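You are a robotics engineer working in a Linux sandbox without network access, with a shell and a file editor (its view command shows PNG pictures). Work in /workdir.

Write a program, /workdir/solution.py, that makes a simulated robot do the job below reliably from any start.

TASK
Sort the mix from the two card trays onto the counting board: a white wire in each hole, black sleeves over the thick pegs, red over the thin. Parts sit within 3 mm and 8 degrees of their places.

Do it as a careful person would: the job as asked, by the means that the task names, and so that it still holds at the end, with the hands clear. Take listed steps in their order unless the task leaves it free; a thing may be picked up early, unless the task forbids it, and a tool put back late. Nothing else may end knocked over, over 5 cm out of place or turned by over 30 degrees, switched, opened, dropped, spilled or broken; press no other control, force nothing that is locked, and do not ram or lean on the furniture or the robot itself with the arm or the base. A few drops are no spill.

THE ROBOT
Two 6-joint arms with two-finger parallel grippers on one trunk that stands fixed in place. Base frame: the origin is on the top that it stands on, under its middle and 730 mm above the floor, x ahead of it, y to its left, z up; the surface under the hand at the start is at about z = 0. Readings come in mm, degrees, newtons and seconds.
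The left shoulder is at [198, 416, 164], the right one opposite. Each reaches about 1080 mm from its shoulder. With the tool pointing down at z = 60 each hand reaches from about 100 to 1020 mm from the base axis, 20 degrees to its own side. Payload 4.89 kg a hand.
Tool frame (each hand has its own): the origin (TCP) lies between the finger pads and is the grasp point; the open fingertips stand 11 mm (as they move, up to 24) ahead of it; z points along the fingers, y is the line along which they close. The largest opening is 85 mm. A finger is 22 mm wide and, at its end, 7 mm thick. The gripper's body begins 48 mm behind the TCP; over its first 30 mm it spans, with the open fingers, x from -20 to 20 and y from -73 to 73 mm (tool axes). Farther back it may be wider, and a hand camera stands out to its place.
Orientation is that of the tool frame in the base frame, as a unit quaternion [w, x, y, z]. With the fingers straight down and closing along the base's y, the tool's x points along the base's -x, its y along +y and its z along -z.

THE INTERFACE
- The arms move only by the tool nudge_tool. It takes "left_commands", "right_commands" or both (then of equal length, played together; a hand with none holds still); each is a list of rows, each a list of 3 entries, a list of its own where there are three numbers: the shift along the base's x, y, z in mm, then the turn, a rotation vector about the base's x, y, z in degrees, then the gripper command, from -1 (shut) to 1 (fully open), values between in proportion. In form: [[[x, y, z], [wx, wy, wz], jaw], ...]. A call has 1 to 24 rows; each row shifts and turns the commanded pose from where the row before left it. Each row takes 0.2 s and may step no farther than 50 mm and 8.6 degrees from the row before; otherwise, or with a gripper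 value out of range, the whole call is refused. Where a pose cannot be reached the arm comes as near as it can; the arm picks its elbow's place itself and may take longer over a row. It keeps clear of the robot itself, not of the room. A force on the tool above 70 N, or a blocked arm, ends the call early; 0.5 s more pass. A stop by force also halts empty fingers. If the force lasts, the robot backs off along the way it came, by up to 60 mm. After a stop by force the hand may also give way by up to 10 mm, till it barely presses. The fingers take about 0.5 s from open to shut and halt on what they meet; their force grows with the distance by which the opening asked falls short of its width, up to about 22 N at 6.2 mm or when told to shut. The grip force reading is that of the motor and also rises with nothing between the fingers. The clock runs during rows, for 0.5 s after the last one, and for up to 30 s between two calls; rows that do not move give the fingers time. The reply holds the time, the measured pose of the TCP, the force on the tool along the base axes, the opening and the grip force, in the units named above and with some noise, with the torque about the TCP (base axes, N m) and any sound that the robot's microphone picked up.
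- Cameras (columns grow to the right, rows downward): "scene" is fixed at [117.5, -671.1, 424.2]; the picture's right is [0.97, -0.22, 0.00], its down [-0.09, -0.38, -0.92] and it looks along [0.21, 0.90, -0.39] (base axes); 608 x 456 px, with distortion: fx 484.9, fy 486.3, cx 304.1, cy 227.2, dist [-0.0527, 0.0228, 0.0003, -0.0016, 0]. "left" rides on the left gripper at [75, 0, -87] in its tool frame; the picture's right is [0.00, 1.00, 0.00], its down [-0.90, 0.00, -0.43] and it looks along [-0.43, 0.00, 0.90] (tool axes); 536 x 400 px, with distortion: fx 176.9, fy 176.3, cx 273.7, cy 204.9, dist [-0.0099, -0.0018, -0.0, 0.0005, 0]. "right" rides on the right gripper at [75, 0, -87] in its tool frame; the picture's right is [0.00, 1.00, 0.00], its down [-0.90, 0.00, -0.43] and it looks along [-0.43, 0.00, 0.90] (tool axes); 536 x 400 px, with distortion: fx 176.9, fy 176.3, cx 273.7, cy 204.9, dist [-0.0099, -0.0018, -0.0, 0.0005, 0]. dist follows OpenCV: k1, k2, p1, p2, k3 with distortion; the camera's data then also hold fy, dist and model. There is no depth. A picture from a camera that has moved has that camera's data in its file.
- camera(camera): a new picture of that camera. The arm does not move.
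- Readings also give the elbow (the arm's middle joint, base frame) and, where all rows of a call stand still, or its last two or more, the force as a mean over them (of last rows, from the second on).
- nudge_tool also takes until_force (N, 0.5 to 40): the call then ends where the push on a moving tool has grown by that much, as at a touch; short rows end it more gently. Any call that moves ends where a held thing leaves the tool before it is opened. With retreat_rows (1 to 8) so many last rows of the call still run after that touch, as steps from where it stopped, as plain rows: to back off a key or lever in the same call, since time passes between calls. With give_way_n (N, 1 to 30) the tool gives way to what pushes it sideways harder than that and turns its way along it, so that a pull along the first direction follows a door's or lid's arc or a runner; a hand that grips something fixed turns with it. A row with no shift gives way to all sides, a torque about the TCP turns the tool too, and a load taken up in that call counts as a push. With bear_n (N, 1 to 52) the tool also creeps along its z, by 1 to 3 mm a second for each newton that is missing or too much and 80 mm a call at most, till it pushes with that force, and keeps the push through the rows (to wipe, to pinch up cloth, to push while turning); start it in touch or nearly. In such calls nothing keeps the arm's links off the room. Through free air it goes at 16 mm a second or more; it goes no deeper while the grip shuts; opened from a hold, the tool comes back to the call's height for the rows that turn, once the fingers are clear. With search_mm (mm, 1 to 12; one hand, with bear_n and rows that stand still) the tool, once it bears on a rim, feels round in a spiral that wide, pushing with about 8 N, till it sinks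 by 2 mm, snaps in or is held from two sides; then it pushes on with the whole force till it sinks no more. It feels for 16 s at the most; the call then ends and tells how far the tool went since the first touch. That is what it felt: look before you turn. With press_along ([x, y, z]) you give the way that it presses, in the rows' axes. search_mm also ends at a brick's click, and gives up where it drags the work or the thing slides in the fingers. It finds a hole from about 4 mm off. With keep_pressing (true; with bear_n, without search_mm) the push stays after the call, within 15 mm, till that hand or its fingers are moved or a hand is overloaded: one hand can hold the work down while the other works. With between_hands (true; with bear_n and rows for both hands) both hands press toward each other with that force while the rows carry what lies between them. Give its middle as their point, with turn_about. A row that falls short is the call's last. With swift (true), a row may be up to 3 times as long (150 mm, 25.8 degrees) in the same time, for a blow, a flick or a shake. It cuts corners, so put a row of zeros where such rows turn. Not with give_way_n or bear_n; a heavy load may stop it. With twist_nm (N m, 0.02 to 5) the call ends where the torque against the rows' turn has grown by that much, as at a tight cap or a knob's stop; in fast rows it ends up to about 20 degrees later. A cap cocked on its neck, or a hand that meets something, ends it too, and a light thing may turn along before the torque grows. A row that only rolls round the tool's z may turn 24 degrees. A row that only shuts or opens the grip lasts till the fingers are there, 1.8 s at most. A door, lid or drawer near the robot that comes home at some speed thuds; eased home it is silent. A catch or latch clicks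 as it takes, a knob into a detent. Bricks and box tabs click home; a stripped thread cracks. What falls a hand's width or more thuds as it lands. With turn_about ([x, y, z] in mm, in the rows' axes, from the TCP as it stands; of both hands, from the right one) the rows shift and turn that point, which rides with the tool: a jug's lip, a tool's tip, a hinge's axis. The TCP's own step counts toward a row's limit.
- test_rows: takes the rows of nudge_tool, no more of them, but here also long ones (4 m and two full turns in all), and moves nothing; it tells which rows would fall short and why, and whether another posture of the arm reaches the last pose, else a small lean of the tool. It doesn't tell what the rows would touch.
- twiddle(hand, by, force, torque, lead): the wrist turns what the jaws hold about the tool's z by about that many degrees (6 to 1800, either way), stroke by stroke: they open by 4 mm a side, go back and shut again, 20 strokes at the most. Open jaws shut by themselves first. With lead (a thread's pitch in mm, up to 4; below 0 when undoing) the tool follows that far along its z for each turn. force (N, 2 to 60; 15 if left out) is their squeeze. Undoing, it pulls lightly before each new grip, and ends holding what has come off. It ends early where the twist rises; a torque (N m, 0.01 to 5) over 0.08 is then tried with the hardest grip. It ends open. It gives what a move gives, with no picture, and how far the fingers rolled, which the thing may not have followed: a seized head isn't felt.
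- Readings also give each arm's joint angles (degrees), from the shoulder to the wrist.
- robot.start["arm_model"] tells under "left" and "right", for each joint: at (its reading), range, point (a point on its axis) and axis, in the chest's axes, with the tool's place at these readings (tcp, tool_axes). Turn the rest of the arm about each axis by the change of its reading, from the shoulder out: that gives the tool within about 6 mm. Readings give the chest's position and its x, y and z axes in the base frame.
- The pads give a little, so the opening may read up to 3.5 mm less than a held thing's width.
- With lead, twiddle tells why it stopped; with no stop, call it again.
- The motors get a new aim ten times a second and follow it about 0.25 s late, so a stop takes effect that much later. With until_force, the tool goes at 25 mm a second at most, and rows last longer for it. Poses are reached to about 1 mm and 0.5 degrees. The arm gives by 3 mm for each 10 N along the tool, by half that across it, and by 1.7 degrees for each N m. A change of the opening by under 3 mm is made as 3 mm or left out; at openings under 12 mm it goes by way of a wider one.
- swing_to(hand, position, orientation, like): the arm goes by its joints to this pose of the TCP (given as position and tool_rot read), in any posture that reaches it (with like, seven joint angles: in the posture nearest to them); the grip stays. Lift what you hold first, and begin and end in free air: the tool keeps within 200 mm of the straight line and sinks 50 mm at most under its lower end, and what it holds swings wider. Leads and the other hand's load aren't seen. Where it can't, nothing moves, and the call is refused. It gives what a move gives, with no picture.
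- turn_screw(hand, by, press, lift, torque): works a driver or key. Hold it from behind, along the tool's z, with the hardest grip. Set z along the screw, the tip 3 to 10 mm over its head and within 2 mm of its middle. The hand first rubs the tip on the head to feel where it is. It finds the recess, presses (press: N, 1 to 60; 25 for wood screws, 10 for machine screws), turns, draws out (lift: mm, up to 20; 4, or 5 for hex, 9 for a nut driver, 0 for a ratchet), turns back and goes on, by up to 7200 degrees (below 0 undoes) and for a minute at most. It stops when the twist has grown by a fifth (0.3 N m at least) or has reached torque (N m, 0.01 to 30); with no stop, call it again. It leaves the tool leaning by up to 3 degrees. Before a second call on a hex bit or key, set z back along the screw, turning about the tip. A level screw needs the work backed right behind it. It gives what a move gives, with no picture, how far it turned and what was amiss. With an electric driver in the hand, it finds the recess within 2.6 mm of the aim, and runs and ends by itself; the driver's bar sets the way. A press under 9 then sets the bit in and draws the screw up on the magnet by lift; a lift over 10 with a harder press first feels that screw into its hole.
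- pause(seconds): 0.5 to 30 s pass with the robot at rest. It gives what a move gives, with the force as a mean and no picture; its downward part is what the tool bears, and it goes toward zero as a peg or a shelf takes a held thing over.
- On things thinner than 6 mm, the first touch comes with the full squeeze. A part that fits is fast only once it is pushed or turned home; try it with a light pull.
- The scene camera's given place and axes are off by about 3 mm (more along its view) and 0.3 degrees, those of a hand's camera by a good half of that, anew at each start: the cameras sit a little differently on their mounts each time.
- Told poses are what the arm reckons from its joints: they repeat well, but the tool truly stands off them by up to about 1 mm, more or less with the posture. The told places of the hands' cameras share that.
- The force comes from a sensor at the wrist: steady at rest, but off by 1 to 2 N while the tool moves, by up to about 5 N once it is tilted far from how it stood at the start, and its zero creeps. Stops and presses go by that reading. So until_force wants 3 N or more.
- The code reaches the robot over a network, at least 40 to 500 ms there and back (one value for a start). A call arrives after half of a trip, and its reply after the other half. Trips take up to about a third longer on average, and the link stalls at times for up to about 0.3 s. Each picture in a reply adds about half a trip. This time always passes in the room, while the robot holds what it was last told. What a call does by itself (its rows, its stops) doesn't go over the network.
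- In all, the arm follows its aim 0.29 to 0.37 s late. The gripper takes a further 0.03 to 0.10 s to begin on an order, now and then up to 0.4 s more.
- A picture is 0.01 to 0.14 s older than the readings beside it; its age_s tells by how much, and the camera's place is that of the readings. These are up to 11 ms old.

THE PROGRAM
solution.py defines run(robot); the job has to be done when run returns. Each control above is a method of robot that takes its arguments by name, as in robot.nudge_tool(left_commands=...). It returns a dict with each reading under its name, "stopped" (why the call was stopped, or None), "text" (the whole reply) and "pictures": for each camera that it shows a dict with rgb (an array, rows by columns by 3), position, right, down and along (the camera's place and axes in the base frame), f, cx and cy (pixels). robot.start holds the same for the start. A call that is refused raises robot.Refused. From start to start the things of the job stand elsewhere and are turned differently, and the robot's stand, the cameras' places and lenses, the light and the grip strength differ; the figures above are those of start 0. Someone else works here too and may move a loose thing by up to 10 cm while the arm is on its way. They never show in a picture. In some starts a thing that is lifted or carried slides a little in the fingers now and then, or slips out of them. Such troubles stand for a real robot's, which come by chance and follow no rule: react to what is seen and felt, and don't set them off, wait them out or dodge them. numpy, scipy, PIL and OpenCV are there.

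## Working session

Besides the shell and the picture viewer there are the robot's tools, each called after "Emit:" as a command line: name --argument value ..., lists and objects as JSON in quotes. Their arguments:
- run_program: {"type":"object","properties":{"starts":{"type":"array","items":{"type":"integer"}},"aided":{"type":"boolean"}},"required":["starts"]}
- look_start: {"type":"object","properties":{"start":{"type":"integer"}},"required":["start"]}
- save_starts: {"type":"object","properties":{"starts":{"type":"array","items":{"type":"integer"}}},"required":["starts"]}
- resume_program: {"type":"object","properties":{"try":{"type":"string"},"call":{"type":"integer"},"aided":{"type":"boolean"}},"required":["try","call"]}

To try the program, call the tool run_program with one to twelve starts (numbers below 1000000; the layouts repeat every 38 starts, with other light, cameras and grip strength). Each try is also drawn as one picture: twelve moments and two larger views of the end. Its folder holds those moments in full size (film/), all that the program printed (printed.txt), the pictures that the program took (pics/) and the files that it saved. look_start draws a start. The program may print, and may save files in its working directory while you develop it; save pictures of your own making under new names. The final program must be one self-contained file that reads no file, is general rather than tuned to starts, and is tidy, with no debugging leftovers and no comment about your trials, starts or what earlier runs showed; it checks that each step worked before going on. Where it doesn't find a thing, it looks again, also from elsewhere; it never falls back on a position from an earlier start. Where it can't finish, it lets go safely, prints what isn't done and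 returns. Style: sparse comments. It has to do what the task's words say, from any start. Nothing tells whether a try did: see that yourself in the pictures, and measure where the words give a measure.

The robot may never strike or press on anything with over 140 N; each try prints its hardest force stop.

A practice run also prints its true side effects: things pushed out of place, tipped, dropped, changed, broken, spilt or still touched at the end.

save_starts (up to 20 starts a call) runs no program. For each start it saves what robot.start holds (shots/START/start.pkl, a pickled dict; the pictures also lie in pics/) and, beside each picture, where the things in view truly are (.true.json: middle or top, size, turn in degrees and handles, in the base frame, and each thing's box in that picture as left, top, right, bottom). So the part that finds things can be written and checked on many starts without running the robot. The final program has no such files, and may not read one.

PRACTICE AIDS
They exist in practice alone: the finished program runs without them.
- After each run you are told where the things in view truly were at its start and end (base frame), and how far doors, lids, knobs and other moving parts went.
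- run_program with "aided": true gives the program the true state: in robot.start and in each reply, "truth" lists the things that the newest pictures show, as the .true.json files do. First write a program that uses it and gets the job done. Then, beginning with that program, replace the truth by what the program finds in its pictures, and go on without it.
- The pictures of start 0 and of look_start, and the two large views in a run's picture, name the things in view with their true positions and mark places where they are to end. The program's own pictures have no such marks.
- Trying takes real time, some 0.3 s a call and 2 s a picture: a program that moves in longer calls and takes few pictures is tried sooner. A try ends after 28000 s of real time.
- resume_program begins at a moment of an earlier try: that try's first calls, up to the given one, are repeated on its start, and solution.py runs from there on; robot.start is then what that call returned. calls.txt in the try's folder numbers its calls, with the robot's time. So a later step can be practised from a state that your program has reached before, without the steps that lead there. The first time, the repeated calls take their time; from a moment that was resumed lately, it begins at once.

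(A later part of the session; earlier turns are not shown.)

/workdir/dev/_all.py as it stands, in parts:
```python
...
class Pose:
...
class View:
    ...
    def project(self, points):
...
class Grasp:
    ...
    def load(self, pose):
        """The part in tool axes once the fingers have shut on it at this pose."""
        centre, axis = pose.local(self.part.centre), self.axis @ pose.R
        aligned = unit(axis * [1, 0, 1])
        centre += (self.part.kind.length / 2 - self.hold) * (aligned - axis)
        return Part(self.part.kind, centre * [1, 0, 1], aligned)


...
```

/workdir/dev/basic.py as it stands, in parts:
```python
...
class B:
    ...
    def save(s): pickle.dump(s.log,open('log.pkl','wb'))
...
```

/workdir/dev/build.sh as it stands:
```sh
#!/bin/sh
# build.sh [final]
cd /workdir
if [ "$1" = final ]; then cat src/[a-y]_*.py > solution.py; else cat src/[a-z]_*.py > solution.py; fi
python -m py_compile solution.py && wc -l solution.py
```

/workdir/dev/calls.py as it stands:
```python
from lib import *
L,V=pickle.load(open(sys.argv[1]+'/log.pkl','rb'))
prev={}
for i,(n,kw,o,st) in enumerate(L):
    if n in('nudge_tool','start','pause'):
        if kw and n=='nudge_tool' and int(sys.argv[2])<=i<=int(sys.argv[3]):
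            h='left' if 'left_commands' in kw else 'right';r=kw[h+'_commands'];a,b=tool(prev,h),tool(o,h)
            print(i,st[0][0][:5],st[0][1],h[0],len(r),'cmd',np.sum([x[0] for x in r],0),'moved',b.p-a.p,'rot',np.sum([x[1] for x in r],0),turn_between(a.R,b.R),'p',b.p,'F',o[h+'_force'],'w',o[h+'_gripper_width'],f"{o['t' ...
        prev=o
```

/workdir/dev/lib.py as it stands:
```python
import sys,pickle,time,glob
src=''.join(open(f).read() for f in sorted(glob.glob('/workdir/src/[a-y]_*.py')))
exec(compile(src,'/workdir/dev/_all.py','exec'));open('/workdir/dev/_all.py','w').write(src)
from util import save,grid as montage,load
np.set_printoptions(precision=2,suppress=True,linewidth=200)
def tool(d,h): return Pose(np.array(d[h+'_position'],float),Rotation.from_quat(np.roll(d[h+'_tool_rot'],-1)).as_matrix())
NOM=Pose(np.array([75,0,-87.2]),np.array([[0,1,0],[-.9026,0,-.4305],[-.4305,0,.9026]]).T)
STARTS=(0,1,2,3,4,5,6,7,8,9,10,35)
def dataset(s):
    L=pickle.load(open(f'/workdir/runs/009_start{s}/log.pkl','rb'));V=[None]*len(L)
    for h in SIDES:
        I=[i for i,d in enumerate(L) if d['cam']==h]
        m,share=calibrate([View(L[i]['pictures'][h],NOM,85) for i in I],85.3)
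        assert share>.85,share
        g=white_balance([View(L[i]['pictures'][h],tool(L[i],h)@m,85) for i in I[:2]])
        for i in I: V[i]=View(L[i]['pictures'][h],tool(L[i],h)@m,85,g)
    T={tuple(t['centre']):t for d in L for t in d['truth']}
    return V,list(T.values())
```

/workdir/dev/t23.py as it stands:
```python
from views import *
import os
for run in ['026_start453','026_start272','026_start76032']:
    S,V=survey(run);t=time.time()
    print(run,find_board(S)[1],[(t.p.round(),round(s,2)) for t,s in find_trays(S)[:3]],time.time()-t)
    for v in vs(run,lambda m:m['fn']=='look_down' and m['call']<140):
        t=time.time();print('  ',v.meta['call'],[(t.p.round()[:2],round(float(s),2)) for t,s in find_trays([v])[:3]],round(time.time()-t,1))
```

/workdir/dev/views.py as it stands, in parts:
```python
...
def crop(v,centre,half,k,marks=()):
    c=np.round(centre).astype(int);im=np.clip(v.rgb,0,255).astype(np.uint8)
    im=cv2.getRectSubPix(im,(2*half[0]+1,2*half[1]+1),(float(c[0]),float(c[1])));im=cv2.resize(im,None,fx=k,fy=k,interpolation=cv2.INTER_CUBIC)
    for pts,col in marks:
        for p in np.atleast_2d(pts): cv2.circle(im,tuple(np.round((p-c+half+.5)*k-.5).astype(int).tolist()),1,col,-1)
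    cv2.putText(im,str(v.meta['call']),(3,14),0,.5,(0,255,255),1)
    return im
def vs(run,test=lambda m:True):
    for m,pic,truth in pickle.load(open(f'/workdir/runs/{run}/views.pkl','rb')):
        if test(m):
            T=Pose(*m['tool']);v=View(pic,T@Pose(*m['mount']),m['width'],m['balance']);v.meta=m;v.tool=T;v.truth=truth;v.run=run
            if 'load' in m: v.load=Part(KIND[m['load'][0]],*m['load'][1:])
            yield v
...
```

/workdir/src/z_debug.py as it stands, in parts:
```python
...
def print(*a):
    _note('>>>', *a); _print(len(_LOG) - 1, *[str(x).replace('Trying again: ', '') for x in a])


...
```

```bash
cd /workdir/src; python3 ../dev/e1.py; cd ..; dev/build.sh; cd dev; python3 t23.py
```

```text
1743 solution.py
026_start453 0.7932692307692307 [(array([492., 463.,   0.]), np.float64(0.75)), (array([ 185., -132.,   -0.]), np.float64(0.56)), (array([305., 167.,   0.]), np.float64(0.26))] 2.9829699993133545
   23 [(array([505., 440.]), 0.56), (array([ 184., -133.]), 0.55), (array([412., 276.]), 0.21)] 0.5
   26 [(array([466., 463.]), 0.3), (array([455., 246.]), 0.17), (array([642.,  73.]), 0.03)] 0.5
   53 [(array([481., 444.]), 0.25), (array([ 562., -328.]), 0.06), (array([329., 150.]), 0.03)] 0.5
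   55 [(array([491., 462.]), 0.97), (array([414., 275.]), 0.18), (array([506., -25.]), 0.12)] 0.5
   57 [(array([492., 461.]), 0.9), (array([423.,  24.]), 0.26), (array([ 211., -126.]), 0.11)] 0.5
   60 [(array([498., 453.]), 0.72), (array([ 183., -133.]), 0.56), (array([313., 161.]), 0.18)] 0.5
   85 [(array([488., 447.]), 0.29), (array([334., 151.]), 0.05), (array([437., 305.]), 0.05)] 0.5
   87 [(array([491., 462.]), 0.98), (array([414., 275.]), 0.18), (array([506., -25.]), 0.12)] 0.5
   89 [(array([491., 461.]), 0.76), (array([ 197., -130.]), 0.74), (array([423.,  23.]), 0.26)] 0.5
   93 [(array([498., 454.]), 0.78), (array([ 184., -133.]), 0.44), (array([313., 160.]), 0.21)] 0.5
   120 [(array([ 184., -133.]), 0.53), (array([512., 428.]), 0.49), (array([411., 277.]), 0.19)] 0.5
   123 [(array([476., 469.]), 0.7), (array([436., 264.]), 0.13), (array([643.,  89.]), 0.13)] 0.5
   126 [(array([492., 460.]), 0.55), (array([414., 276.]), 0.17), (array([ 633., -244.]), 0.1)] 0.5
   129 [(array([507., 436.]), 0.53), (array([ 184., -133.]), 0.51), (array([412., 276.]), 0.21)] 0.5
   133 [(array([492., 461.]), 0.97), (array([ 635., -271.]), 0.21), (array([254.,  33.]), 0.16)] 0.6
   136 [(array([474., 492.]), 0.3), (array([605., 569.]), 0.07), (array([ 69., 646.]), 0.02)] 0.5
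   139 [(array([491., 462.]), 0.81), (array([315., -17.]), 0.13), (array([333., 151.]), 0.04)] 0.5
026_start272 0.7512934220251294 [(array([466., 452.,   0.]), np.float64(0.69)), (array([ 178., -150.,   -0.]), np.float64(0.59)), (array([305., 168.,  -0.]), np.float64(0.22))] 3.1196088790893555
   22 [(array([ 177., -153.]), 0.63), (array([496., 414.]), 0.5), (array([313., 162.]), 0.23)] 0.5
   25 [(array([466., 451.]), 0.72), (array([589., 535.]), 0.15), (array([620.,  64.]), 0.11)] 0.5
   135 [(array([346., 126.]), 0.49), (array([473., 453.]), 0.46), (array([ 551., -331.]), 0.06)] 0.5
   137 [(array([474., 453.]), 0.33), (array([376., -96.]), 0.2), (array([519., -19.]), 0.16)] 0.5
   139 [(array([468., 460.]), 0.43), (array([ 480., -180.]), 0.23), (array([413., 307.]), 0.05)] 0.5
026_start76032 0.7671783625730995 [(array([262., -90.,   0.]), np.float64(0.73)), (array([368., 542.,   0.]), np.float64(0.43)), (array([348., 360.,  -0.]), np.float64(0.15))] 3.1478958129882812
   23 [(array([262., -91.]), 0.69), (array([352., 186.]), 0.45), (array([352.,  29.]), 0.16)] 0.5
   26 [(array([369., 542.]), 0.59), (array([348., 361.]), 0.13), (array([396.,  60.]), 0.09)] 0.5
```

Emit:
run_program --starts '[3800,4181,4562,4943,5324,5705,6087,6468,6849,7230,7611,8015]'

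```text
start 3800: the program ran to its end; ended at 768 s after 391 calls; force stops 0; side effects: none; picture: runs/027_start3800/film.png
truly, at the start (base frame, mm): white wire offcut middle [288.0, 544.0, 13.0], turned -169.0 degrees; black rubber sleeve middle [352.0, 556.0, 10.0], turned -150.0 degrees; red plastic sleeve middle [365.0, 493.0, 8.0], turned -150.0 degrees; white wire offcut middle [296.0, 480.0, 13.0], turned 8.0 degrees; black rubber sleeve middle [374.0, 426.0, 10.0], turned -150.0 degrees; black rubber sleeve middle [227.0, 503.0, 10.0], turned -150.0 degrees; white wire offcut middle [311.0, 416.0, 13.0], turned -170.0 degrees; red plastic sleeve middle [239.0, 426.0, 8.0], turned -150.0 degrees; red plastic sleeve middle [248.0, -78.0, 8.0], turned 7.0 degrees; white wire offcut middle [311.0, -95.0, 13.0], turned 7.0 degrees; black rubber sleeve middle [372.0, -130.0, 10.0], turned 7.0 degrees; black rubber sleeve middle [233.0, -144.0, 10.0], turned 7.0 degrees; white wire offcut middle [300.0, -160.0, 13.0], turned 167.0 degrees; red plastic sleeve middle [356.0, -207.0, 8.0], turned 7.0 degrees; white wire offcut middle [284.0, -220.0, 13.0], turned -10.0 degrees; black rubber sleeve middle [220.0, -211.0, 10.0], turned 7.0 degrees
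truly, at the end (base frame, mm): white wire offcut middle [437.0, 263.0, 43.0], turned -95.0 degrees; black rubber sleeve middle [383.0, 221.0, 29.0], turned 34.0 degrees; red plastic sleeve middle [333.0, 263.0, 26.0], turned -81.0 degrees; white wire offcut middle [437.0, 304.0, 43.0], turned -85.0 degrees; black rubber sleeve middle [383.0, 263.0, 29.0], turned -77.0 degrees; black rubber sleeve middle [383.0, 305.0, 29.0], turned -75.0 degrees; white wire offcut middle [437.0, 222.0, 43.0], turned 20.0 degrees; red plastic sleeve middle [333.0, 221.0, 26.0], turned 19.0 degrees; red plastic sleeve middle [333.0, 179.0, 26.0], turned 86.0 degrees; white wire offcut middle [437.0, 179.0, 43.0], turned 2.0 degrees; black rubber sleeve middle [383.0, 179.0, 29.0], turned 72.0 degrees; black rubber sleeve middle [383.0, 137.0, 29.0], turned 75.0 degrees; white wire offcut middle [437.0, 137.0, 43.0], turned 0.0 degrees; red plastic sleeve middle [333.0, 137.0, 26.0], turned 61.0 degrees; white wire offcut middle [437.0, 95.0, 43.0], turned 78.0 degrees; black rubber sleeve middle [383.0, 95.0, 29.0], turned 103.0 degrees
111 no room to take the white wire.
391 All parts are in place.
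391 real 537 cpu 73

start 4181: the program ran to its end; ended at 821 s after 419 calls; force stops 0; side effects: none; picture: runs/027_start4181/film.png
truly, at the start (base frame, mm): white wire offcut middle [309.0, 564.0, 13.0], turned -178.0 degrees; black rubber sleeve middle [374.0, 567.0, 10.0], turned -159.0 degrees; red plastic sleeve middle [377.0, 503.0, 8.0], turned -159.0 degrees; white wire offcut middle [307.0, 500.0, 13.0], turned 0.0 degrees; black rubber sleeve middle [376.0, 435.0, 10.0], turned -159.0 degrees; black rubber sleeve middle [243.0, 533.0, 10.0], turned -159.0 degrees; white wire offcut middle [312.0, 434.0, 13.0], turned -178.0 degrees; red plastic sleeve middle [242.0, 455.0, 8.0], turned -159.0 degrees; red plastic sleeve middle [263.0, -56.0, 8.0], turned -5.0 degrees; white wire offcut middle [322.0, -86.0, 13.0], turned -4.0 degrees; black rubber sleeve middle [373.0, -133.0, 10.0], turned -4.0 degrees; black rubber sleeve middle [235.0, -118.0, 10.0], turned -4.0 degrees; white wire offcut middle [297.0, -148.0, 13.0], turned 156.0 degrees; red plastic sleeve middle [343.0, -205.0, 8.0], turned -4.0 degrees; white wire offcut middle [270.0, -203.0, 13.0], turned -22.0 degrees; black rubber sleeve middle [209.0, -181.0, 10.0], turned -5.0 degrees
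truly, at the end (base frame, mm): white wire offcut middle [437.0, 306.0, 43.0], turned -85.0 degrees; black rubber sleeve middle [383.0, 262.0, 29.0], turned -73.0 degrees; red plastic sleeve middle [333.0, 263.0, 26.0], turned -179.0 degrees; white wire offcut middle [437.0, 263.0, 43.0], turned -89.0 degrees; black rubber sleeve middle [383.0, 221.0, 29.0], turned 41.0 degrees; black rubber sleeve middle [383.0, 305.0, 29.0], turned -178.0 degrees; red plastic sleeve middle [333.0, 221.0, 26.0], turned 42.0 degrees; red plastic sleeve middle [333.0, 179.0, 26.0], turned 27.0 degrees; black rubber sleeve middle [383.0, 179.0, 29.0], turned 58.0 degrees; black rubber sleeve middle [383.0, 137.0, 29.0], turned 74.0 degrees; white wire offcut middle [437.0, 137.0, 43.0], turned 0.0 degrees; red plastic sleeve middle [333.0, 137.0, 26.0], turned 72.0 degrees; white wire offcut middle [437.0, 95.0, 43.0], turned 70.0 degrees; black rubber sleeve middle [383.0, 95.0, 29.0], turned 73.0 degrees; card tray middle [309.0, 498.0, 10.0], turned -89.0 degrees; card tray middle [298.0, -143.0, 10.0], turned -113.0 degrees
175 the white wire doesn't show in its place.
419 All parts are in place.
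419 real 552 cpu 74

start 4562: the program ran to its end; ended at 761 s after 387 calls; force stops 0; side effects: none; picture: runs/027_start4562/film.png
truly, at the start (base frame, mm): white wire offcut middle [477.0, 596.0, 13.0], turned 160.0 degrees; black rubber sleeve middle [538.0, 573.0, 10.0], turned 179.0 degrees; red plastic sleeve middle [516.0, 513.0, 8.0], turned 179.0 degrees; white wire offcut middle [450.0, 537.0, 13.0], turned -23.0 degrees; black rubber sleeve middle [489.0, 451.0, 10.0], turned 179.0 degrees; black rubber sleeve middle [404.0, 593.0, 10.0], turned 179.0 degrees; white wire offcut middle [430.0, 475.0, 13.0], turned 159.0 degrees; red plastic sleeve middle [374.0, 521.0, 8.0], turned 179.0 degrees; red plastic sleeve middle [153.0, -82.0, 8.0], turned 52.0 degrees; white wire offcut middle [210.0, -49.0, 13.0], turned 52.0 degrees; black rubber sleeve middle [278.0, -32.0, 10.0], turned 52.0 degrees; black rubber sleeve middle [189.0, -140.0, 10.0], turned 52.0 degrees; white wire offcut middle [248.0, -104.0, 13.0], turned -148.0 degrees; red plastic sleeve middle [321.0, -97.0, 8.0], turned 52.0 degrees; white wire offcut middle [279.0, -158.0, 13.0], turned 34.0 degrees; black rubber sleeve middle [226.0, -196.0, 10.0], turned 52.0 degrees
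truly, at the end (base frame, mm): white wire offcut middle [437.0, 305.0, 43.0], turned -85.0 degrees; black rubber sleeve middle [383.0, 263.0, 29.0], turned -76.0 degrees; red plastic sleeve middle [333.0, 263.0, 26.0], turned -83.0 degrees; white wire offcut middle [437.0, 263.0, 43.0], turned -95.0 degrees; black rubber sleeve middle [383.0, 221.0, 29.0], turned 14.0 degrees; black rubber sleeve middle [383.0, 305.0, 29.0], turned -88.0 degrees; white wire offcut middle [437.0, 221.0, 43.0], turned 20.0 degrees; red plastic sleeve middle [333.0, 221.0, 26.0], turned 35.0 degrees; red plastic sleeve middle [333.0, 137.0, 26.0], turned -33.0 degrees; white wire offcut middle [437.0, 179.0, 43.0], turned 6.0 degrees; black rubber sleeve middle [383.0, 137.0, 29.0], turned 73.0 degrees; black rubber sleeve middle [383.0, 179.0, 29.0], turned 73.0 degrees; white wire offcut middle [437.0, 137.0, 43.0], turned 100.0 degrees; red plastic sleeve middle [333.0, 179.0, 26.0], turned 63.0 degrees; white wire offcut middle [437.0, 95.0, 43.0], turned 70.0 degrees; black rubber sleeve middle [383.0, 95.0, 29.0], turned 69.0 degrees
142 the white wire doesn't show in its place.
387 All parts are in place.
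387 real 538 cpu 79

start 4943: the program ran to its end; ended at 733 s after 377 calls; force stops 0; side effects: none; picture: runs/027_start4943/film.png
truly, at the start (base frame, mm): white wire offcut middle [412.0, 582.0, 13.0], turned 159.0 degrees; black rubber sleeve middle [472.0, 558.0, 10.0], turned 178.0 degrees; red plastic sleeve middle [449.0, 498.0, 8.0], turned 177.0 degrees; white wire offcut middle [384.0, 524.0, 13.0], turned -24.0 degrees; black rubber sleeve middle [420.0, 437.0, 10.0], turned 178.0 degrees; black rubber sleeve middle [338.0, 580.0, 10.0], turned 178.0 degrees; white wire offcut middle [362.0, 462.0, 13.0], turned 158.0 degrees; red plastic sleeve middle [307.0, 509.0, 8.0], turned 178.0 degrees; red plastic sleeve middle [227.0, -75.0, 8.0], turned 29.0 degrees; white wire offcut middle [292.0, -68.0, 13.0], turned 29.0 degrees; black rubber sleeve middle [361.0, -78.0, 10.0], turned 29.0 degrees; black rubber sleeve middle [238.0, -142.0, 10.0], turned 29.0 degrees; white wire offcut middle [306.0, -132.0, 13.0], turned -171.0 degrees; red plastic sleeve middle [376.0, -154.0, 8.0], turned 29.0 degrees; white wire offcut middle [314.0, -194.0, 13.0], turned 12.0 degrees; black rubber sleeve middle [250.0, -209.0, 10.0], turned 29.0 degrees
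truly, at the end (base frame, mm): white wire offcut middle [437.0, 305.0, 43.0], turned -83.0 degrees; black rubber sleeve middle [383.0, 221.0, 29.0], turned 29.0 degrees; red plastic sleeve middle [333.0, 262.0, 26.0], turned -95.0 degrees; white wire offcut middle [437.0, 263.0, 43.0], turned -95.0 degrees; black rubber sleeve middle [383.0, 263.0, 29.0], turned -73.0 degrees; black rubber sleeve middle [383.0, 305.0, 29.0], turned -71.0 degrees; white wire offcut middle [437.0, 221.0, 43.0], turned 20.0 degrees; red plastic sleeve middle [333.0, 221.0, 26.0], turned 39.0 degrees; red plastic sleeve middle [333.0, 179.0, 26.0], turned 80.0 degrees; white wire offcut middle [437.0, 95.0, 43.0], turned 68.0 degrees; black rubber sleeve middle [383.0, 178.0, 29.0], turned 74.0 degrees; black rubber sleeve middle [383.0, 136.0, 29.0], turned 79.0 degrees; white wire offcut middle [437.0, 138.0, 43.0], turned -1.0 degrees; red plastic sleeve middle [333.0, 137.0, 26.0], turned 83.0 degrees; white wire offcut middle [438.0, 179.0, 43.0], turned 4.0 degrees; black rubber sleeve middle [383.0, 95.0, 29.0], turned 69.0 degrees
377 All parts are in place.
377 real 516 cpu 69

start 5324: the program ran to its end; ended at 947 s after 446 calls; force stops 0; side effects: none; picture: runs/027_start5324/film.png
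truly, at the start (base frame, mm): white wire offcut middle [286.0, 589.0, 13.0], turned -177.0 degrees; black rubber sleeve middle [351.0, 592.0, 10.0], turned -158.0 degrees; red plastic sleeve middle [354.0, 528.0, 8.0], turned -158.0 degrees; white wire offcut middle [284.0, 525.0, 13.0], turned 0.0 degrees; black rubber sleeve middle [354.0, 460.0, 10.0], turned -158.0 degrees; black rubber sleeve middle [220.0, 558.0, 10.0], turned -158.0 degrees; white wire offcut middle [290.0, 459.0, 13.0], turned -178.0 degrees; red plastic sleeve middle [220.0, 480.0, 8.0], turned -158.0 degrees; red plastic sleeve middle [279.0, -77.0, 8.0], turned 5.0 degrees; white wire offcut middle [342.0, -97.0, 13.0], turned 5.0 degrees; black rubber sleeve middle [401.0, -135.0, 10.0], turned 5.0 degrees; black rubber sleeve middle [262.0, -143.0, 10.0], turned 5.0 degrees; white wire offcut middle [328.0, -162.0, 13.0], turned 165.0 degrees; red plastic sleeve middle [383.0, -211.0, 8.0], turned 5.0 degrees; white wire offcut middle [310.0, -221.0, 13.0], turned -13.0 degrees; black rubber sleeve middle [246.0, -209.0, 10.0], turned 5.0 degrees
truly, at the end (base frame, mm): white wire offcut middle [437.0, 263.0, 43.0], turned -98.0 degrees; black rubber sleeve middle [383.0, 262.0, 29.0], turned -139.0 degrees; red plastic sleeve middle [333.0, 221.0, 26.0], turned -69.0 degrees; white wire offcut middle [437.0, 305.0, 43.0], turned -85.0 degrees; black rubber sleeve middle [383.0, 221.0, 29.0], turned 35.0 degrees; black rubber sleeve middle [383.0, 305.0, 29.0], turned -103.0 degrees; white wire offcut middle [436.0, 220.0, 43.0], turned 21.0 degrees; red plastic sleeve middle [333.0, 263.0, 26.0], turned -86.0 degrees; red plastic sleeve middle [333.0, 179.0, 26.0], turned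 97.0 degrees; white wire offcut middle [437.0, 137.0, 43.0], turned 0.0 degrees; black rubber sleeve middle [383.0, 179.0, 29.0], turned 70.0 degrees; black rubber sleeve middle [383.0, 137.0, 29.0], turned 81.0 degrees; white wire offcut middle [437.0, 179.0, 43.0], turned 5.0 degrees; red plastic sleeve middle [333.0, 137.0, 26.0], turned 83.0 degrees; white wire offcut middle [438.0, 95.0, 43.0], turned -155.0 degrees; black rubber sleeve middle [383.0, 95.0, 29.0], turned 77.0 degrees
30 the white wire isn't where it was.
156 the white wire isn't where it was.
165 the floor isn't where it should be.
171 the white wire isn't where it was.
350 no room to take the red sleeve.
446 All parts are in place.
446 real 612 cpu 94

start 5705: the program ran to its end; ended at 867 s after 394 calls; force stops 0; side effects: none; picture: runs/027_start5705/film.png
truly, at the start (base frame, mm): white wire offcut middle [301.0, 606.0, 13.0], turned 177.0 degrees; black rubber sleeve middle [366.0, 603.0, 10.0], turned -164.0 degrees; red plastic sleeve middle [363.0, 539.0, 8.0], turned -164.0 degrees; white wire offcut middle [293.0, 543.0, 13.0], turned -6.0 degrees; black rubber sleeve middle [356.0, 472.0, 10.0], turned -164.0 degrees; black rubber sleeve middle [232.0, 582.0, 10.0], turned -164.0 degrees; white wire offcut middle [292.0, 477.0, 13.0], turned 176.0 degrees; red plastic sleeve middle [225.0, 504.0, 8.0], turned -164.0 degrees; red plastic sleeve middle [222.0, 0.0, 8.0], turned 5.0 degrees; white wire offcut middle [285.0, -20.0, 13.0], turned 5.0 degrees; black rubber sleeve middle [344.0, -57.0, 10.0], turned 5.0 degrees; black rubber sleeve middle [205.0, -66.0, 10.0], turned 5.0 degrees; white wire offcut middle [271.0, -84.0, 13.0], turned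 165.0 degrees; red plastic sleeve middle [326.0, -133.0, 8.0], turned 5.0 degrees; white wire offcut middle [253.0, -144.0, 13.0], turned -12.0 degrees; black rubber sleeve middle [189.0, -132.0, 10.0], turned 5.0 degrees
truly, at the end (base frame, mm): 
85 the white wire doesn't show in its place.
394 All parts are in place.
394 real 555 cpu 74

start 6087: the program ran to its end; ended at 775 s after 406 calls; force stops 0; side effects: none; picture: runs/027_start6087/film.png
truly, at the start (base frame, mm): white wire offcut middle [341.0, 583.0, 13.0], turned 177.0 degrees; black rubber sleeve middle [406.0, 580.0, 10.0], turned -164.0 degrees; red plastic sleeve middle [403.0, 516.0, 8.0], turned -164.0 degrees; white wire offcut middle [333.0, 520.0, 13.0], turned -6.0 degrees; black rubber sleeve middle [396.0, 449.0, 10.0], turned -164.0 degrees; black rubber sleeve middle [272.0, 559.0, 10.0], turned -164.0 degrees; white wire offcut middle [332.0, 454.0, 13.0], turned 176.0 degrees; red plastic sleeve middle [265.0, 481.0, 8.0], turned -164.0 degrees; red plastic sleeve middle [240.0, 8.0, 8.0], turned -1.0 degrees; white wire offcut middle [301.0, -18.0, 13.0], turned -1.0 degrees; black rubber sleeve middle [356.0, -61.0, 10.0], turned -1.0 degrees; black rubber sleeve middle [216.0, -56.0, 10.0], turned -1.0 degrees; white wire offcut middle [281.0, -81.0, 13.0], turned 159.0 degrees; red plastic sleeve middle [330.0, -135.0, 8.0], turned -1.0 degrees; white wire offcut middle [257.0, -139.0, 13.0], turned -18.0 degrees; black rubber sleeve middle [194.0, -120.0, 10.0], turned -1.0 degrees
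truly, at the end (base frame, mm): 
134 the white wire doesn't show in its place.
255 no room to take the black sleeve.
406 All parts are in place.
406 real 560 cpu 87

start 6468: the program ran to its end; ended at 877 s after 382 calls; force stops 0; side effects: none; picture: runs/027_start6468/film.png
truly, at the start (base frame, mm): white wire offcut middle [360.0, 583.0, 13.0], turned -171.0 degrees; black rubber sleeve middle [425.0, 593.0, 10.0], turned -153.0 degrees; red plastic sleeve middle [434.0, 530.0, 8.0], turned -153.0 degrees; white wire offcut middle [365.0, 519.0, 13.0], turned 6.0 degrees; black rubber sleeve middle [440.0, 462.0, 10.0], turned -153.0 degrees; black rubber sleeve middle [297.0, 546.0, 10.0], turned -153.0 degrees; white wire offcut middle [377.0, 454.0, 13.0], turned -172.0 degrees; red plastic sleeve middle [306.0, 468.0, 8.0], turned -153.0 degrees; red plastic sleeve middle [381.0, -75.0, 8.0], turned 32.0 degrees; white wire offcut middle [446.0, -63.0, 13.0], turned 33.0 degrees; black rubber sleeve middle [516.0, -69.0, 10.0], turned 32.0 degrees; black rubber sleeve middle [396.0, -141.0, 10.0], turned 32.0 degrees; white wire offcut middle [464.0, -127.0, 13.0], turned -168.0 degrees; white wire offcut middle [475.0, -188.0, 13.0], turned 15.0 degrees; black rubber sleeve middle [413.0, -207.0, 10.0], turned 32.0 degrees; card tray middle [461.0, -123.0, 10.0], turned -77.0 degrees
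truly, at the end (base frame, mm): white wire offcut middle [437.0, 304.0, 43.0], turned -84.0 degrees; black rubber sleeve middle [383.0, 263.0, 29.0], turned -65.0 degrees; red plastic sleeve middle [333.0, 263.0, 26.0], turned -93.0 degrees; white wire offcut middle [438.0, 222.0, 43.0], turned 20.0 degrees; black rubber sleeve middle [383.0, 221.0, 29.0], turned 9.0 degrees; black rubber sleeve middle [383.0, 305.0, 29.0], turned -103.0 degrees; white wire offcut middle [437.0, 263.0, 43.0], turned -95.0 degrees; red plastic sleeve middle [333.0, 221.0, 26.0], turned 39.0 degrees; red plastic sleeve middle [334.0, 179.0, 26.0], turned 73.0 degrees; white wire offcut middle [437.0, 137.0, 43.0], turned 75.0 degrees; black rubber sleeve middle [383.0, 137.0, 29.0], turned 77.0 degrees; black rubber sleeve middle [383.0, 179.0, 29.0], turned 73.0 degrees; red plastic sleeve middle [333.0, 137.0, 26.0], turned 75.0 degrees; white wire offcut middle [437.0, 96.0, 43.0], turned 69.0 degrees; black rubber sleeve middle [383.0, 95.0, 29.0], turned 75.0 degrees; card tray middle [369.0, 518.0, 10.0], turned -83.0 degrees
382 All parts are in place.
382 real 545 cpu 75

start 6849: the program ran to its end; ended at 745 s after 380 calls; force stops 0; side effects: none; picture: runs/027_start6849/film.png
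truly, at the start (base frame, mm): white wire offcut middle [466.0, 598.0, 13.0], turned 165.0 degrees; black rubber sleeve middle [528.0, 581.0, 10.0], turned -176.0 degrees; red plastic sleeve middle [512.0, 519.0, 8.0], turned -176.0 degrees; white wire offcut middle [444.0, 538.0, 13.0], turned -18.0 degrees; black rubber sleeve middle [490.0, 455.0, 10.0], turned -176.0 degrees; black rubber sleeve middle [393.0, 589.0, 10.0], turned -176.0 degrees; white wire offcut middle [429.0, 473.0, 13.0], turned 164.0 degrees; red plastic sleeve middle [369.0, 514.0, 8.0], turned -176.0 degrees; red plastic sleeve middle [260.0, 3.0, 8.0], turned -12.0 degrees; white wire offcut middle [315.0, -35.0, 13.0], turned -12.0 degrees; black rubber sleeve middle [360.0, -88.0, 10.0], turned -12.0 degrees; black rubber sleeve middle [224.0, -55.0, 10.0], turned -12.0 degrees; white wire offcut middle [282.0, -93.0, 13.0], turned 148.0 degrees; red plastic sleeve middle [320.0, -155.0, 8.0], turned -12.0 degrees; white wire offcut middle [247.0, -144.0, 13.0], turned -30.0 degrees; black rubber sleeve middle [190.0, -114.0, 10.0], turned -12.0 degrees
truly, at the end (base frame, mm): white wire offcut middle [437.0, 305.0, 43.0], turned -85.0 degrees; black rubber sleeve middle [383.0, 221.0, 29.0], turned 18.0 degrees; red plastic sleeve middle [333.0, 263.0, 26.0], turned -100.0 degrees; white wire offcut middle [437.0, 263.0, 43.0], turned -95.0 degrees; black rubber sleeve middle [383.0, 263.0, 29.0], turned -79.0 degrees; black rubber sleeve middle [383.0, 95.0, 29.0], turned 101.0 degrees; white wire offcut middle [436.0, 220.0, 43.0], turned 20.0 degrees; red plastic sleeve middle [333.0, 221.0, 26.0], turned 20.0 degrees; red plastic sleeve middle [333.0, 179.0, 26.0], turned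 13.0 degrees; white wire offcut middle [437.0, 95.0, 43.0], turned 70.0 degrees; black rubber sleeve middle [383.0, 305.0, 29.0], turned 76.0 degrees; black rubber sleeve middle [383.0, 137.0, 29.0], turned 38.0 degrees; white wire offcut middle [437.0, 178.0, 43.0], turned 5.0 degrees; red plastic sleeve middle [333.0, 137.0, 26.0], turned 86.0 degrees; white wire offcut middle [437.0, 136.0, 43.0], turned 0.0 degrees; black rubber sleeve middle [383.0, 179.0, 29.0], turned 148.0 degrees
380 All parts are in place.
380 real 527 cpu 76

start 7230: the program ran to its end; ended at 902 s after 390 calls; force stops 0; side effects: none; picture: runs/027_start7230/film.png
truly, at the start (base frame, mm): white wire offcut middle [287.0, 585.0, 13.0], turned -167.0 degrees; black rubber sleeve middle [351.0, 600.0, 10.0], turned -148.0 degrees; red plastic sleeve middle [365.0, 538.0, 8.0], turned -148.0 degrees; white wire offcut middle [297.0, 522.0, 13.0], turned 10.0 degrees; black rubber sleeve middle [376.0, 471.0, 10.0], turned -148.0 degrees; black rubber sleeve middle [227.0, 543.0, 10.0], turned -148.0 degrees; white wire offcut middle [314.0, 458.0, 13.0], turned -168.0 degrees; red plastic sleeve middle [242.0, 466.0, 8.0], turned -148.0 degrees; red plastic sleeve middle [293.0, -16.0, 8.0], turned 5.0 degrees; white wire offcut middle [357.0, -35.0, 13.0], turned 6.0 degrees; black rubber sleeve middle [416.0, -71.0, 10.0], turned 6.0 degrees; black rubber sleeve middle [277.0, -81.0, 10.0], turned 6.0 degrees; white wire offcut middle [343.0, -99.0, 13.0], turned 166.0 degrees; red plastic sleeve middle [399.0, -147.0, 8.0], turned 6.0 degrees; white wire offcut middle [326.0, -159.0, 13.0], turned -12.0 degrees; black rubber sleeve middle [262.0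, -148.0, 10.0], turned 6.0 degrees
truly, at the end (base frame, mm): 
390 All parts are in place.
390 real 571 cpu 74

start 7611: the program ran to its end; ended at 761 s after 384 calls; force stops 0; side effects: none; picture: runs/027_start7611/film.png
truly, at the start (base frame, mm): white wire offcut middle [329.0, 580.0, 13.0], turned -164.0 degrees; black rubber sleeve middle [392.0, 599.0, 10.0], turned -145.0 degrees; red plastic sleeve middle [410.0, 537.0, 8.0], turned -145.0 degrees; white wire offcut middle [343.0, 518.0, 13.0], turned 14.0 degrees; black rubber sleeve middle [425.0, 471.0, 10.0], turned -145.0 degrees; black rubber sleeve middle [272.0, 534.0, 10.0], turned -145.0 degrees; white wire offcut middle [363.0, 455.0, 13.0], turned -165.0 degrees; red plastic sleeve middle [291.0, 459.0, 8.0], turned -145.0 degrees; red plastic sleeve middle [287.0, -32.0, 8.0], turned -11.0 degrees; white wire offcut middle [342.0, -68.0, 13.0], turned -10.0 degrees; black rubber sleeve middle [389.0, -120.0, 10.0], turned -11.0 degrees; black rubber sleeve middle [252.0, -90.0, 10.0], turned -11.0 degrees; white wire offcut middle [311.0, -126.0, 13.0], turned 149.0 degrees; red plastic sleeve middle [351.0, -188.0, 8.0], turned -11.0 degrees; white wire offcut middle [278.0, -179.0, 13.0], turned -28.0 degrees; black rubber sleeve middle [219.0, -150.0, 10.0], turned -11.0 degrees
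truly, at the end (base frame, mm): white wire offcut middle [437.0, 305.0, 43.0], turned -85.0 degrees; black rubber sleeve middle [383.0, 263.0, 29.0], turned -92.0 degrees; red plastic sleeve middle [333.0, 263.0, 26.0], turned -87.0 degrees; white wire offcut middle [438.0, 263.0, 43.0], turned -95.0 degrees; black rubber sleeve middle [383.0, 221.0, 29.0], turned 22.0 degrees; black rubber sleeve middle [383.0, 305.0, 29.0], turned -107.0 degrees; white wire offcut middle [436.0, 221.0, 43.0], turned 20.0 degrees; red plastic sleeve middle [333.0, 221.0, 26.0], turned 39.0 degrees; red plastic sleeve middle [333.0, 179.0, 26.0], turned 88.0 degrees; white wire offcut middle [437.0, 94.0, 43.0], turned 70.0 degrees; black rubber sleeve middle [383.0, 179.0, 29.0], turned 74.0 degrees; black rubber sleeve middle [383.0, 95.0, 29.0], turned 74.0 degrees; white wire offcut middle [437.0, 137.0, 43.0], turned 0.0 degrees; red plastic sleeve middle [333.0, 137.0, 26.0], turned 84.0 degrees; white wire offcut middle [437.0, 179.0, 43.0], turned 5.0 degrees; black rubber sleeve middle [383.0, 137.0, 29.0], turned 58.0 degrees
384 All parts are in place.
384 real 523 cpu 72

start 8015: the program ran to its end; ended at 973 s after 441 calls; force stops 0; side effects: none; picture: runs/027_start8015/film.png
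truly, at the start (base frame, mm): white wire offcut middle [551.0, 493.0, 13.0], turned 118.0 degrees; black rubber sleeve middle [581.0, 435.0, 10.0], turned 137.0 degrees; red plastic sleeve middle [525.0, 405.0, 8.0], turned 137.0 degrees; white wire offcut middle [492.0, 467.0, 13.0], turned -65.0 degrees; black rubber sleeve middle [463.0, 377.0, 10.0], turned 137.0 degrees; black rubber sleeve middle [494.0, 540.0, 10.0], turned 137.0 degrees; white wire offcut middle [435.0, 435.0, 13.0], turned 117.0 degrees; red plastic sleeve middle [424.0, 506.0, 8.0], turned 137.0 degrees; red plastic sleeve middle [188.0, -38.0, 8.0], turned -28.0 degrees; white wire offcut middle [230.0, -89.0, 13.0], turned -28.0 degrees; black rubber sleeve middle [259.0, -152.0, 10.0], turned -28.0 degrees; black rubber sleeve middle [138.0, -83.0, 10.0], turned -28.0 degrees; white wire offcut middle [183.0, -135.0, 13.0], turned 132.0 degrees; red plastic sleeve middle [202.0, -206.0, 8.0], turned -28.0 degrees; black rubber sleeve middle [88.0, -130.0, 10.0], turned -28.0 degrees; leaflet middle [570.0, 54.0, 133.0], turned -135.0 degrees
truly, at the end (base frame, mm): 
229 something slipped in the right hand.
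306 the black sleeve isn't in its place.
334 something slipped in the right hand.
441 All parts are in place.
441 real 659 cpu 119
```

```bash
cd /workdir; sed -n 1,60p runs/027_start5324/notes.txt | cut -c1-230 | grep -v " ins \| load" | head -40; echo; grep -B4 -A8 -E "slipped|isn't in its" runs/027_start8015/notes.txt | cut -c1-230
```

```text
[24 42s] SCAN [287. 523.   0.] [3, 3, 2] 
[27 49s] SCAN [ 330. -156.   -0.] [6, 6, 4] 
[27 49s] SURVEY [374.09 200.89  -0.  ] 0.1 share=0.73 (array([532.89, 109.15,   0.  ]), 6, np.float64(220.0)) [array([ 76.11,   0.97, -86.83]), array([ 75.47,   0.67, -86.73])]
[30 61s] PICK r white [ 311. -221.   13.] az -183 lean 34 hold 23 w 11.2/0.0 explained=0.67 along 0.0 side 0.0
[30 61s] >>> Trying again: the white wire isn't where it was.
[33 68s] SCAN [ 311. -221.   13.] [6, 6, 4] 
[41 88s] PICK r white [ 329. -162.   13.] az 169 lean 34 hold 23 w 2.4/37.8 explained=0.85 error=0.0 along 0.0 side 0.0
[54 113s]   PLACE azimuth=5 miss=[ -0.23  -0.51 -12.97] y -21.0 board [ 0.32 -0.83 -0.3 ] seat 1.0199999809265137 
[62 131s] PICK r white [341. -96.  13.] az 150 lean 34 hold 23 w 2.4/37.9 explained=0.81 error=0.0 along 0.0 side 0.0
[73 154s]   PLACE azimuth=0 miss=[  0.14   0.01 -13.44] y -63.0 board [-0.03 -0.54  0.06] seat 1.090000033378601 
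[84 181s] PICK l white [290. 459.  13.] az -172 lean 34 hold 23 w 2.4/38.1 explained=0.86 error=0.0 along 0.0 side 0.0
[104 223s]   PLACE azimuth=20 miss=[ -1.2   -0.37 -13.18] y 21.0 board [ 0.58 -1.21 -0.23] seat 1.159999966621399 
[114 249s] PICK l white [286. 589.  13.] az -165 lean 34 hold 23 w 2.4/38.3 explained=0.84 error=0.0 along 0.0 side 0.0
[126 274s]   PLACE azimuth=-95 miss=[  0.2    0.24 -12.68] y 63.0 board [-0.24 -1.51 -0.31] seat 0.7699999809265137 
[134 290s] PICK l white [285. 525.  13.] az 169 lean 34 hold 23 w 2.4/37.9 explained=0.8 error=0.0 along 0.0 side 0.0
[152 324s]   PLACE azimuth=-85 miss=[  0.58   2.32 -13.76] y 105.0 board [-0.31 -2.08 -0.66] seat 0.6600000262260437 
[156 338s] PICK r white [ 311. -221.   13.] az -183 lean 28 hold 23 w 10.8/0.1 explained=0.68 along 0.0 side 0.0
[156 338s] >>> Trying again: the white wire isn't where it was.
[159 346s] SCAN [ 311. -221.   13.] [1, 6, 4] []
[165 360s] PICK r white [ 311. -221.   13.] az -3 lean -25 hold 9.0 w 10.8/0.1 explained=0.93 error=2.7 along 0.0 side 0.0
[165 360s] >>> Trying again: the floor isn't where it should be.
[168 364s] SCAN [ 311. -221.   13.] [1, 6, 4] []
[171 379s] PICK r white [ 311. -221.   13.] az -183 lean 22 hold 23 w 10.8/0.1 explained=0.68 along 0.0 side 0.0
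[171 379s] >>> Trying again: the white wire isn't where it was.
[174 386s] SCAN [ 311. -221.   13.] [1, 6, 4] []
[183 406s] PICK r white [ 310. -221.   13.] az -10 lean -25 hold 9.0 w 2.9/38.2 explained=0.93 error=2.5 along 0.0 side 0.0
[188 416s]   LAY [ 327. -164.   31.]
[190 419s] SCAN [ 329. -159.   13.] [1, 6, 4] [('w', 328, -166, 13, ''), ('b', 397, -143, 10, ''), ('b', 259, -152, 10, ''), ('b', 244, -218, 10, ''), ('r', 274, -86, 8, ''), ('r', 379, -219, 8, '')]
[198 436s] PICK r white [ 328. -166.   13.] az -29 lean 34 hold 23 w 2.4/37.9 explained=0.85 error=0.0 along 0.0 side 0.0
[208 457s]   PLACE azimuth=70 miss=[ -0.08   0.07 -12.97] y -105.0 board [ 0.06 -0.2   0.26] seat 0.5899999737739563 
[217 475s] PICK r black [ 397. -143.   10.] az -143 lean 34 hold 9 w 10.3/1.8 explained=0.7 error=0.05 along 0.0 side 0.0
[229 498s]   PLACE azimuth=75 miss=[-0.21 -0.66 -9.73] y -21.0 board [-0.07  0.03  0.28] seat [0.59 0.91 0.45] 
[240 521s] PICK r black [ 258. -152.   10.] az -79 lean 34 hold 9 w 10.8/1.4 explained=0.78 error=0.46 along 0.0 side 0.0
[254 546s]   PLACE azimuth=75 miss=[  0.21   0.52 -10.  ] y -63.0 board [ 0.16 -0.44 -0.02] seat [0.56 0.91 0.63] 
[263 564s] PICK r black [ 243. -218.   10.] az -117 lean 34 hold 9 w 10.3/2.5 explained=0.67 error=0.14 along 0.0 side 0.0
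[274 585s]   PLACE azimuth=70 miss=[ 0.44  0.27 -9.1 ] y -105.0 board [-0.08 -0.27 -0.  ] seat [0.56 0.87 0.75] 
[284 608s] PICK l black [355. 461.  10.] az -105 lean 34 hold 9 w 10.3/1.7 explained=0.8 error=-0.04 along 0.0 side 0.0

[214 449s]     load gauge [ 1.07  0.53 -0.05 -0.2 ] lean 29
[217 453s]   PLACE azimuth=-60 miss=[-0.   -0.15 -8.87] y 105.0 board [-0.5  -0.85 -0.26] seat [0.59 0.92 0.93] 
[228 480s] PICK r black [ 258. -152.   10.] az -6 lean 34 hold 9 w 10.3/1.8 explained=0.7 error=0.04 along 0.0 side 0.0
[229 486s]   PLACE  
[229 486s] >>> Trying again: something slipped in the right hand.
[234 501s] SCAN [285. 125.   0.] [0, 3, 4] []
[236 505s] SCAN [370. 210.  -0.] [0, 3, 4] []
[238 509s] SCAN [307. 189.   0.] [0, 3, 4] []
[238 509s] INSPECT 1111110101110000
[241 520s] SCAN [ 258. -152.   10.] [0, 2, 4] []
[251 544s] PICK r black [  90. -131.   10.] az -165 lean 34 hold 9 w 10.3/1.7 explained=0.7 error=0.25 along 0.0 side 0.0
[254 552s]     load gauge [1.21 0.45 0.95 0.35] lean 36
[258 561s]     ins 0  depth 9.3/9.0 end [ 0.13 -0.02]
--
[299 655s]     load gauge [ 1.02  0.33 -0.15 -0.5 ] lean 41
[305 666s]     ins 0  depth 8.7/9.0 end [-0.34  0.08]
[306 666s]     load gauge [1.06 0.32 0.05 2.6 ] lean 27
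[306 666s]   PLACE azimuth=-40 miss=[-0.88  6.65 -9.46] y -21.0 board [ 0.67 -0.54 -0.64] 
[306 666s] >>> Trying again: the black sleeve isn't in its place.
[313 684s]   LAY [ 113. -130.   30.]
[317 696s] SCAN [285. 125.   0.] [0, 1, 4] []
[319 701s] SCAN [370. 210.  -0.] [0, 1, 4] []
[321 705s] SCAN [307. 189.   0.] [0, 1, 4] []
[321 705s] INSPECT 1111111101110000
[324 714s] SCAN [ 102. -124.   10.] [0, 1, 4] []
[333 733s] PICK r black [ 101. -124.   10.] az 144 lean 39 hold 9 w 10.3/2.9 explained=0.79 error=0.03 along 0.0 side 0.0
[334 739s]   PLACE  
[334 739s] >>> Trying again: something slipped in the right hand.
[339 753s] SCAN [285. 125.   0.] [0, 1, 4] []
[341 757s] SCAN [370. 210.  -0.] [0, 1, 4] []
[343 761s] SCAN [307. 189.   0.] [0, 1, 4] []
[343 761s] INSPECT 1111111111110000
[346 770s] SCAN [ 101. -124.   10.] [0, 0, 4] []
[356 791s] PICK r red s [194. -39.   8.] az -167 lean 34 hold 5 w 7.6/39.8 explained=0.92 error=0.07 along 0.0 side 0.0
[360 805s]     load gauge [ 1.75  0.7   0.35 -0.  ] lean 35
[365 815s]     ins 0  depth 9.1/9.0 end [-0.16 -0.19]
```

```bash
cd /workdir/dev; python3 calls.py ../runs/027_start8015 226 233 | cut -c1-250; python3 calls.py ../runs/027_start8015 332 337 | cut -c1-250; python3 - <<'E'
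import pickle
L,V=pickle.load(open('/workdir/runs/027_start8015/log.pkl','rb'))
for i in (229,334): print(L[i][2]['text'][:700])
E
cat > m.py <<'E'
from views import *
ims=[]
for v in vs('027_start8015',lambda m:m['call'] in (234,236,238,339,341,343,306,299) or m['call']>436):
    b=Pose(*v.meta['board'])
    ims.append(crop(v,v.project(b([0,0,20])),(110,90),2))
save('a',montage(ims,4))
E
python3 m.py
```

```text
226 pick 1401 r 1 cmd [0.  0.  0.7] moved [-0.2 -0.2  1. ] rot [0. 0. 0.] [0. 0. 0.] p [ 248.6 -152.9   31.1] F [-1.0, -0.3, 0.7] w 20.1 1.1s 
227 pick 1404 r 4 cmd [0 0 0] moved [0. 0. 0.] rot [0 0 0] [-0.08  0.   -0.14] p [ 248.6 -152.9   31.1] F [-1.3, -0.1, 0.9] w 10.3 1.8s 
228 pick 1408 r 5 cmd [ 0.  0. 40.] moved [ 0.1  0.  39.5] rot [0. 0. 0.] [ 0.08 -0.    0.14] p [ 248.7 -152.9   70.6] F [-1.3, 0.8, -0.4] w 10.3 1.9s 
229 appro 1460 r 20 cmd [ 51.7  283.4   17.07] moved [ 51.5 283.3  17.1] rot [-66.56  78.09  57.48] [-58.62  77.37  65.85] p [300.2 130.4  87.7] F [0.4, 0.3, 1.0] w 10.3 6.4s stopped in row 20 (right hand): the held thing left the tool
230 recov 1504 r 4 cmd [0 0 0] moved [0.1 0.1 0.1] rot [0 0 0] [-0.11 -0.02  0.11] p [300.3 130.5  87.8] F [0.4, 0.2, 0.9] w 4.9 1.9s 
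231 look_ 1115 r 24 cmd [ -31.46 -342.55  346.53] moved [ -31.7 -343.2  346.5] rot [ 29.23 -36.52 -76.61] [ 44.54 -36.68 -66.61] p [ 268.6 -212.7  434.3] F [0.1, 0.3, -0.2] w 4.9 6.2s 
232 look_ 1115 r 5 cmd [ 21.16 -37.95 -14.33] moved [ 21.1 -37.2 -14. ] rot [ -4.93  -2.59 -10.55] [ -4.83  -2.5  -10.33] p [ 289.7 -249.9  420.3] F [-0.2, 1.1, -0.4] w 4.9 1.9s 
233 look_ 1118 l 17 cmd [  -5.14 -414.5  -230.1 ] moved [  -5.7 -414.4 -230.1] rot [ 0.11  0.11 -0.23] [ 0.    0.11 -0.57] p [339.8 125.2 190. ] F [-1.2, -0.1, -0.7] w 19.8 4.4s 
332 pick 1404 r 4 cmd [0 0 0] moved [0.1 0.  0. ] rot [0 0 0] [0. 0. 0.] p [ 111.2 -130.4   30.4] F [1.3, -0.1, -0.3] w 10.3 1.9s 
333 pick 1408 r 5 cmd [ 0.  0. 40.] moved [-0.6 -0.5 39.9] rot [0. 0. 0.] [ 0.03 -0.12 -0.15] p [ 110.6 -130.9   70.3] F [0.5, 0.0, -1.7] w 10.3 1.9s 
334 appro 1460 r 22 cmd [214.07 290.6   19.51] moved [214.6 290.7  19.6] rot [-90.01 -44.31  -9.62] [-80.41 -45.03 -37.97] p [325.2 159.8  89.9] F [0.0, 0.6, 0.8] w 9.9 5.8s stopped in row 22 (right hand): the held thing left the tool
335 recov 1504 r 4 cmd [0 0 0] moved [ 0.   0.2 -0.2] rot [0 0 0] [0. 0. 0.] p [325.2 160.   89.7] F [0.2, 0.7, 0.8] w 6.5 1.9s 
336 look_ 1115 r 24 cmd [ -35.28 -402.21  337.8 ] moved [ -35.3 -402.6  338.1] rot [ 49.73 -44.71 -81.93] [ 44.01 -38.2  -87.85] p [ 289.9 -242.6  427.8] F [0.1, 0.5, -0.1] w 6.5 6.4s 
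337 look_ 1115 r 1 cmd [ 0.08 -7.79 -7.5 ] moved [-0.6 -7.7 -7.2] rot [-1.53  1.11 -0.52] [-1.49  1.03 -0.46] p [ 289.3 -250.3  420.6] F [0.2, 0.9, 0.2] w 6.5 1.0s 
t: 486.4
left_position: [345.5, 539.6, 420.2]
left_tool_rot: [0.001, -0.002, 1.0, -0.001]
left_force: [-0.8, -1.0, -0.2]
left_torque: [0.13, -0.11, 0.0]
left_gripper_width: 19.8
left_grip_force: 0.0
left_joint angles: [-48.6, -27.3, 0.0, 99.4, 72.1, 89.8, -48.4]
left_elbow: [-64.0, 268.9, 541.9]
right_position: [300.2, 130.4, 87.7]
right_tool_rot: [-0.36, -0.567, 0.677, -0.302]
right_force: [0.4, 0.3, 1.0]
right_torque: [0.11, 0.04, -0.09]
right_gripper_width: 10.3
right_grip_force: 1.7
right_joint angles: [60.1, 55.3, 0.0, 49.8, 50.6, 106.4, -11.4]
right_elbow: [228.0, -114.0, 405.9]
right joints allow a turn about the tool's z of: [180.0, -160.0]
chest position: [-0.1, -0.1, 164.0]
chest a
t: 739.2
left_position: [345.1, 539.3, 419.9]
left_tool_rot: [-0.001, 0.003, 1.0, 0.0]
left_force: [-1.1, 0.1, -1.3]
left_torque: [-0.05, -0.15, 0.0]
left_gripper_width: 19.8
left_grip_force: 0.0
left_joint angles: [-48.4, -27.2, 0.0, 99.4, 72.1, 90.0, -48.7]
left_elbow: [-63.9, 270.1, 542.0]
right_position: [325.2, 159.8, 89.9]
right_tool_rot: [0.293, 0.665, -0.611, 0.316]
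right_force: [0.0, 0.6, 0.8]
right_torque: [0.05, 0.05, -0.06]
right_gripper_width: 9.9
right_grip_force: 1.8
right_joint angles: [62.4, 54.6, 0.0, 49.5, 57.9, 114.5, -21.9]
right_elbow: [214.1, -109.9, 409.9]
right joints allow a turn about the tool's z of: [190.0, -150.0]
chest position: [-0.1, -0.1, 164.0]
chest axes: 
```

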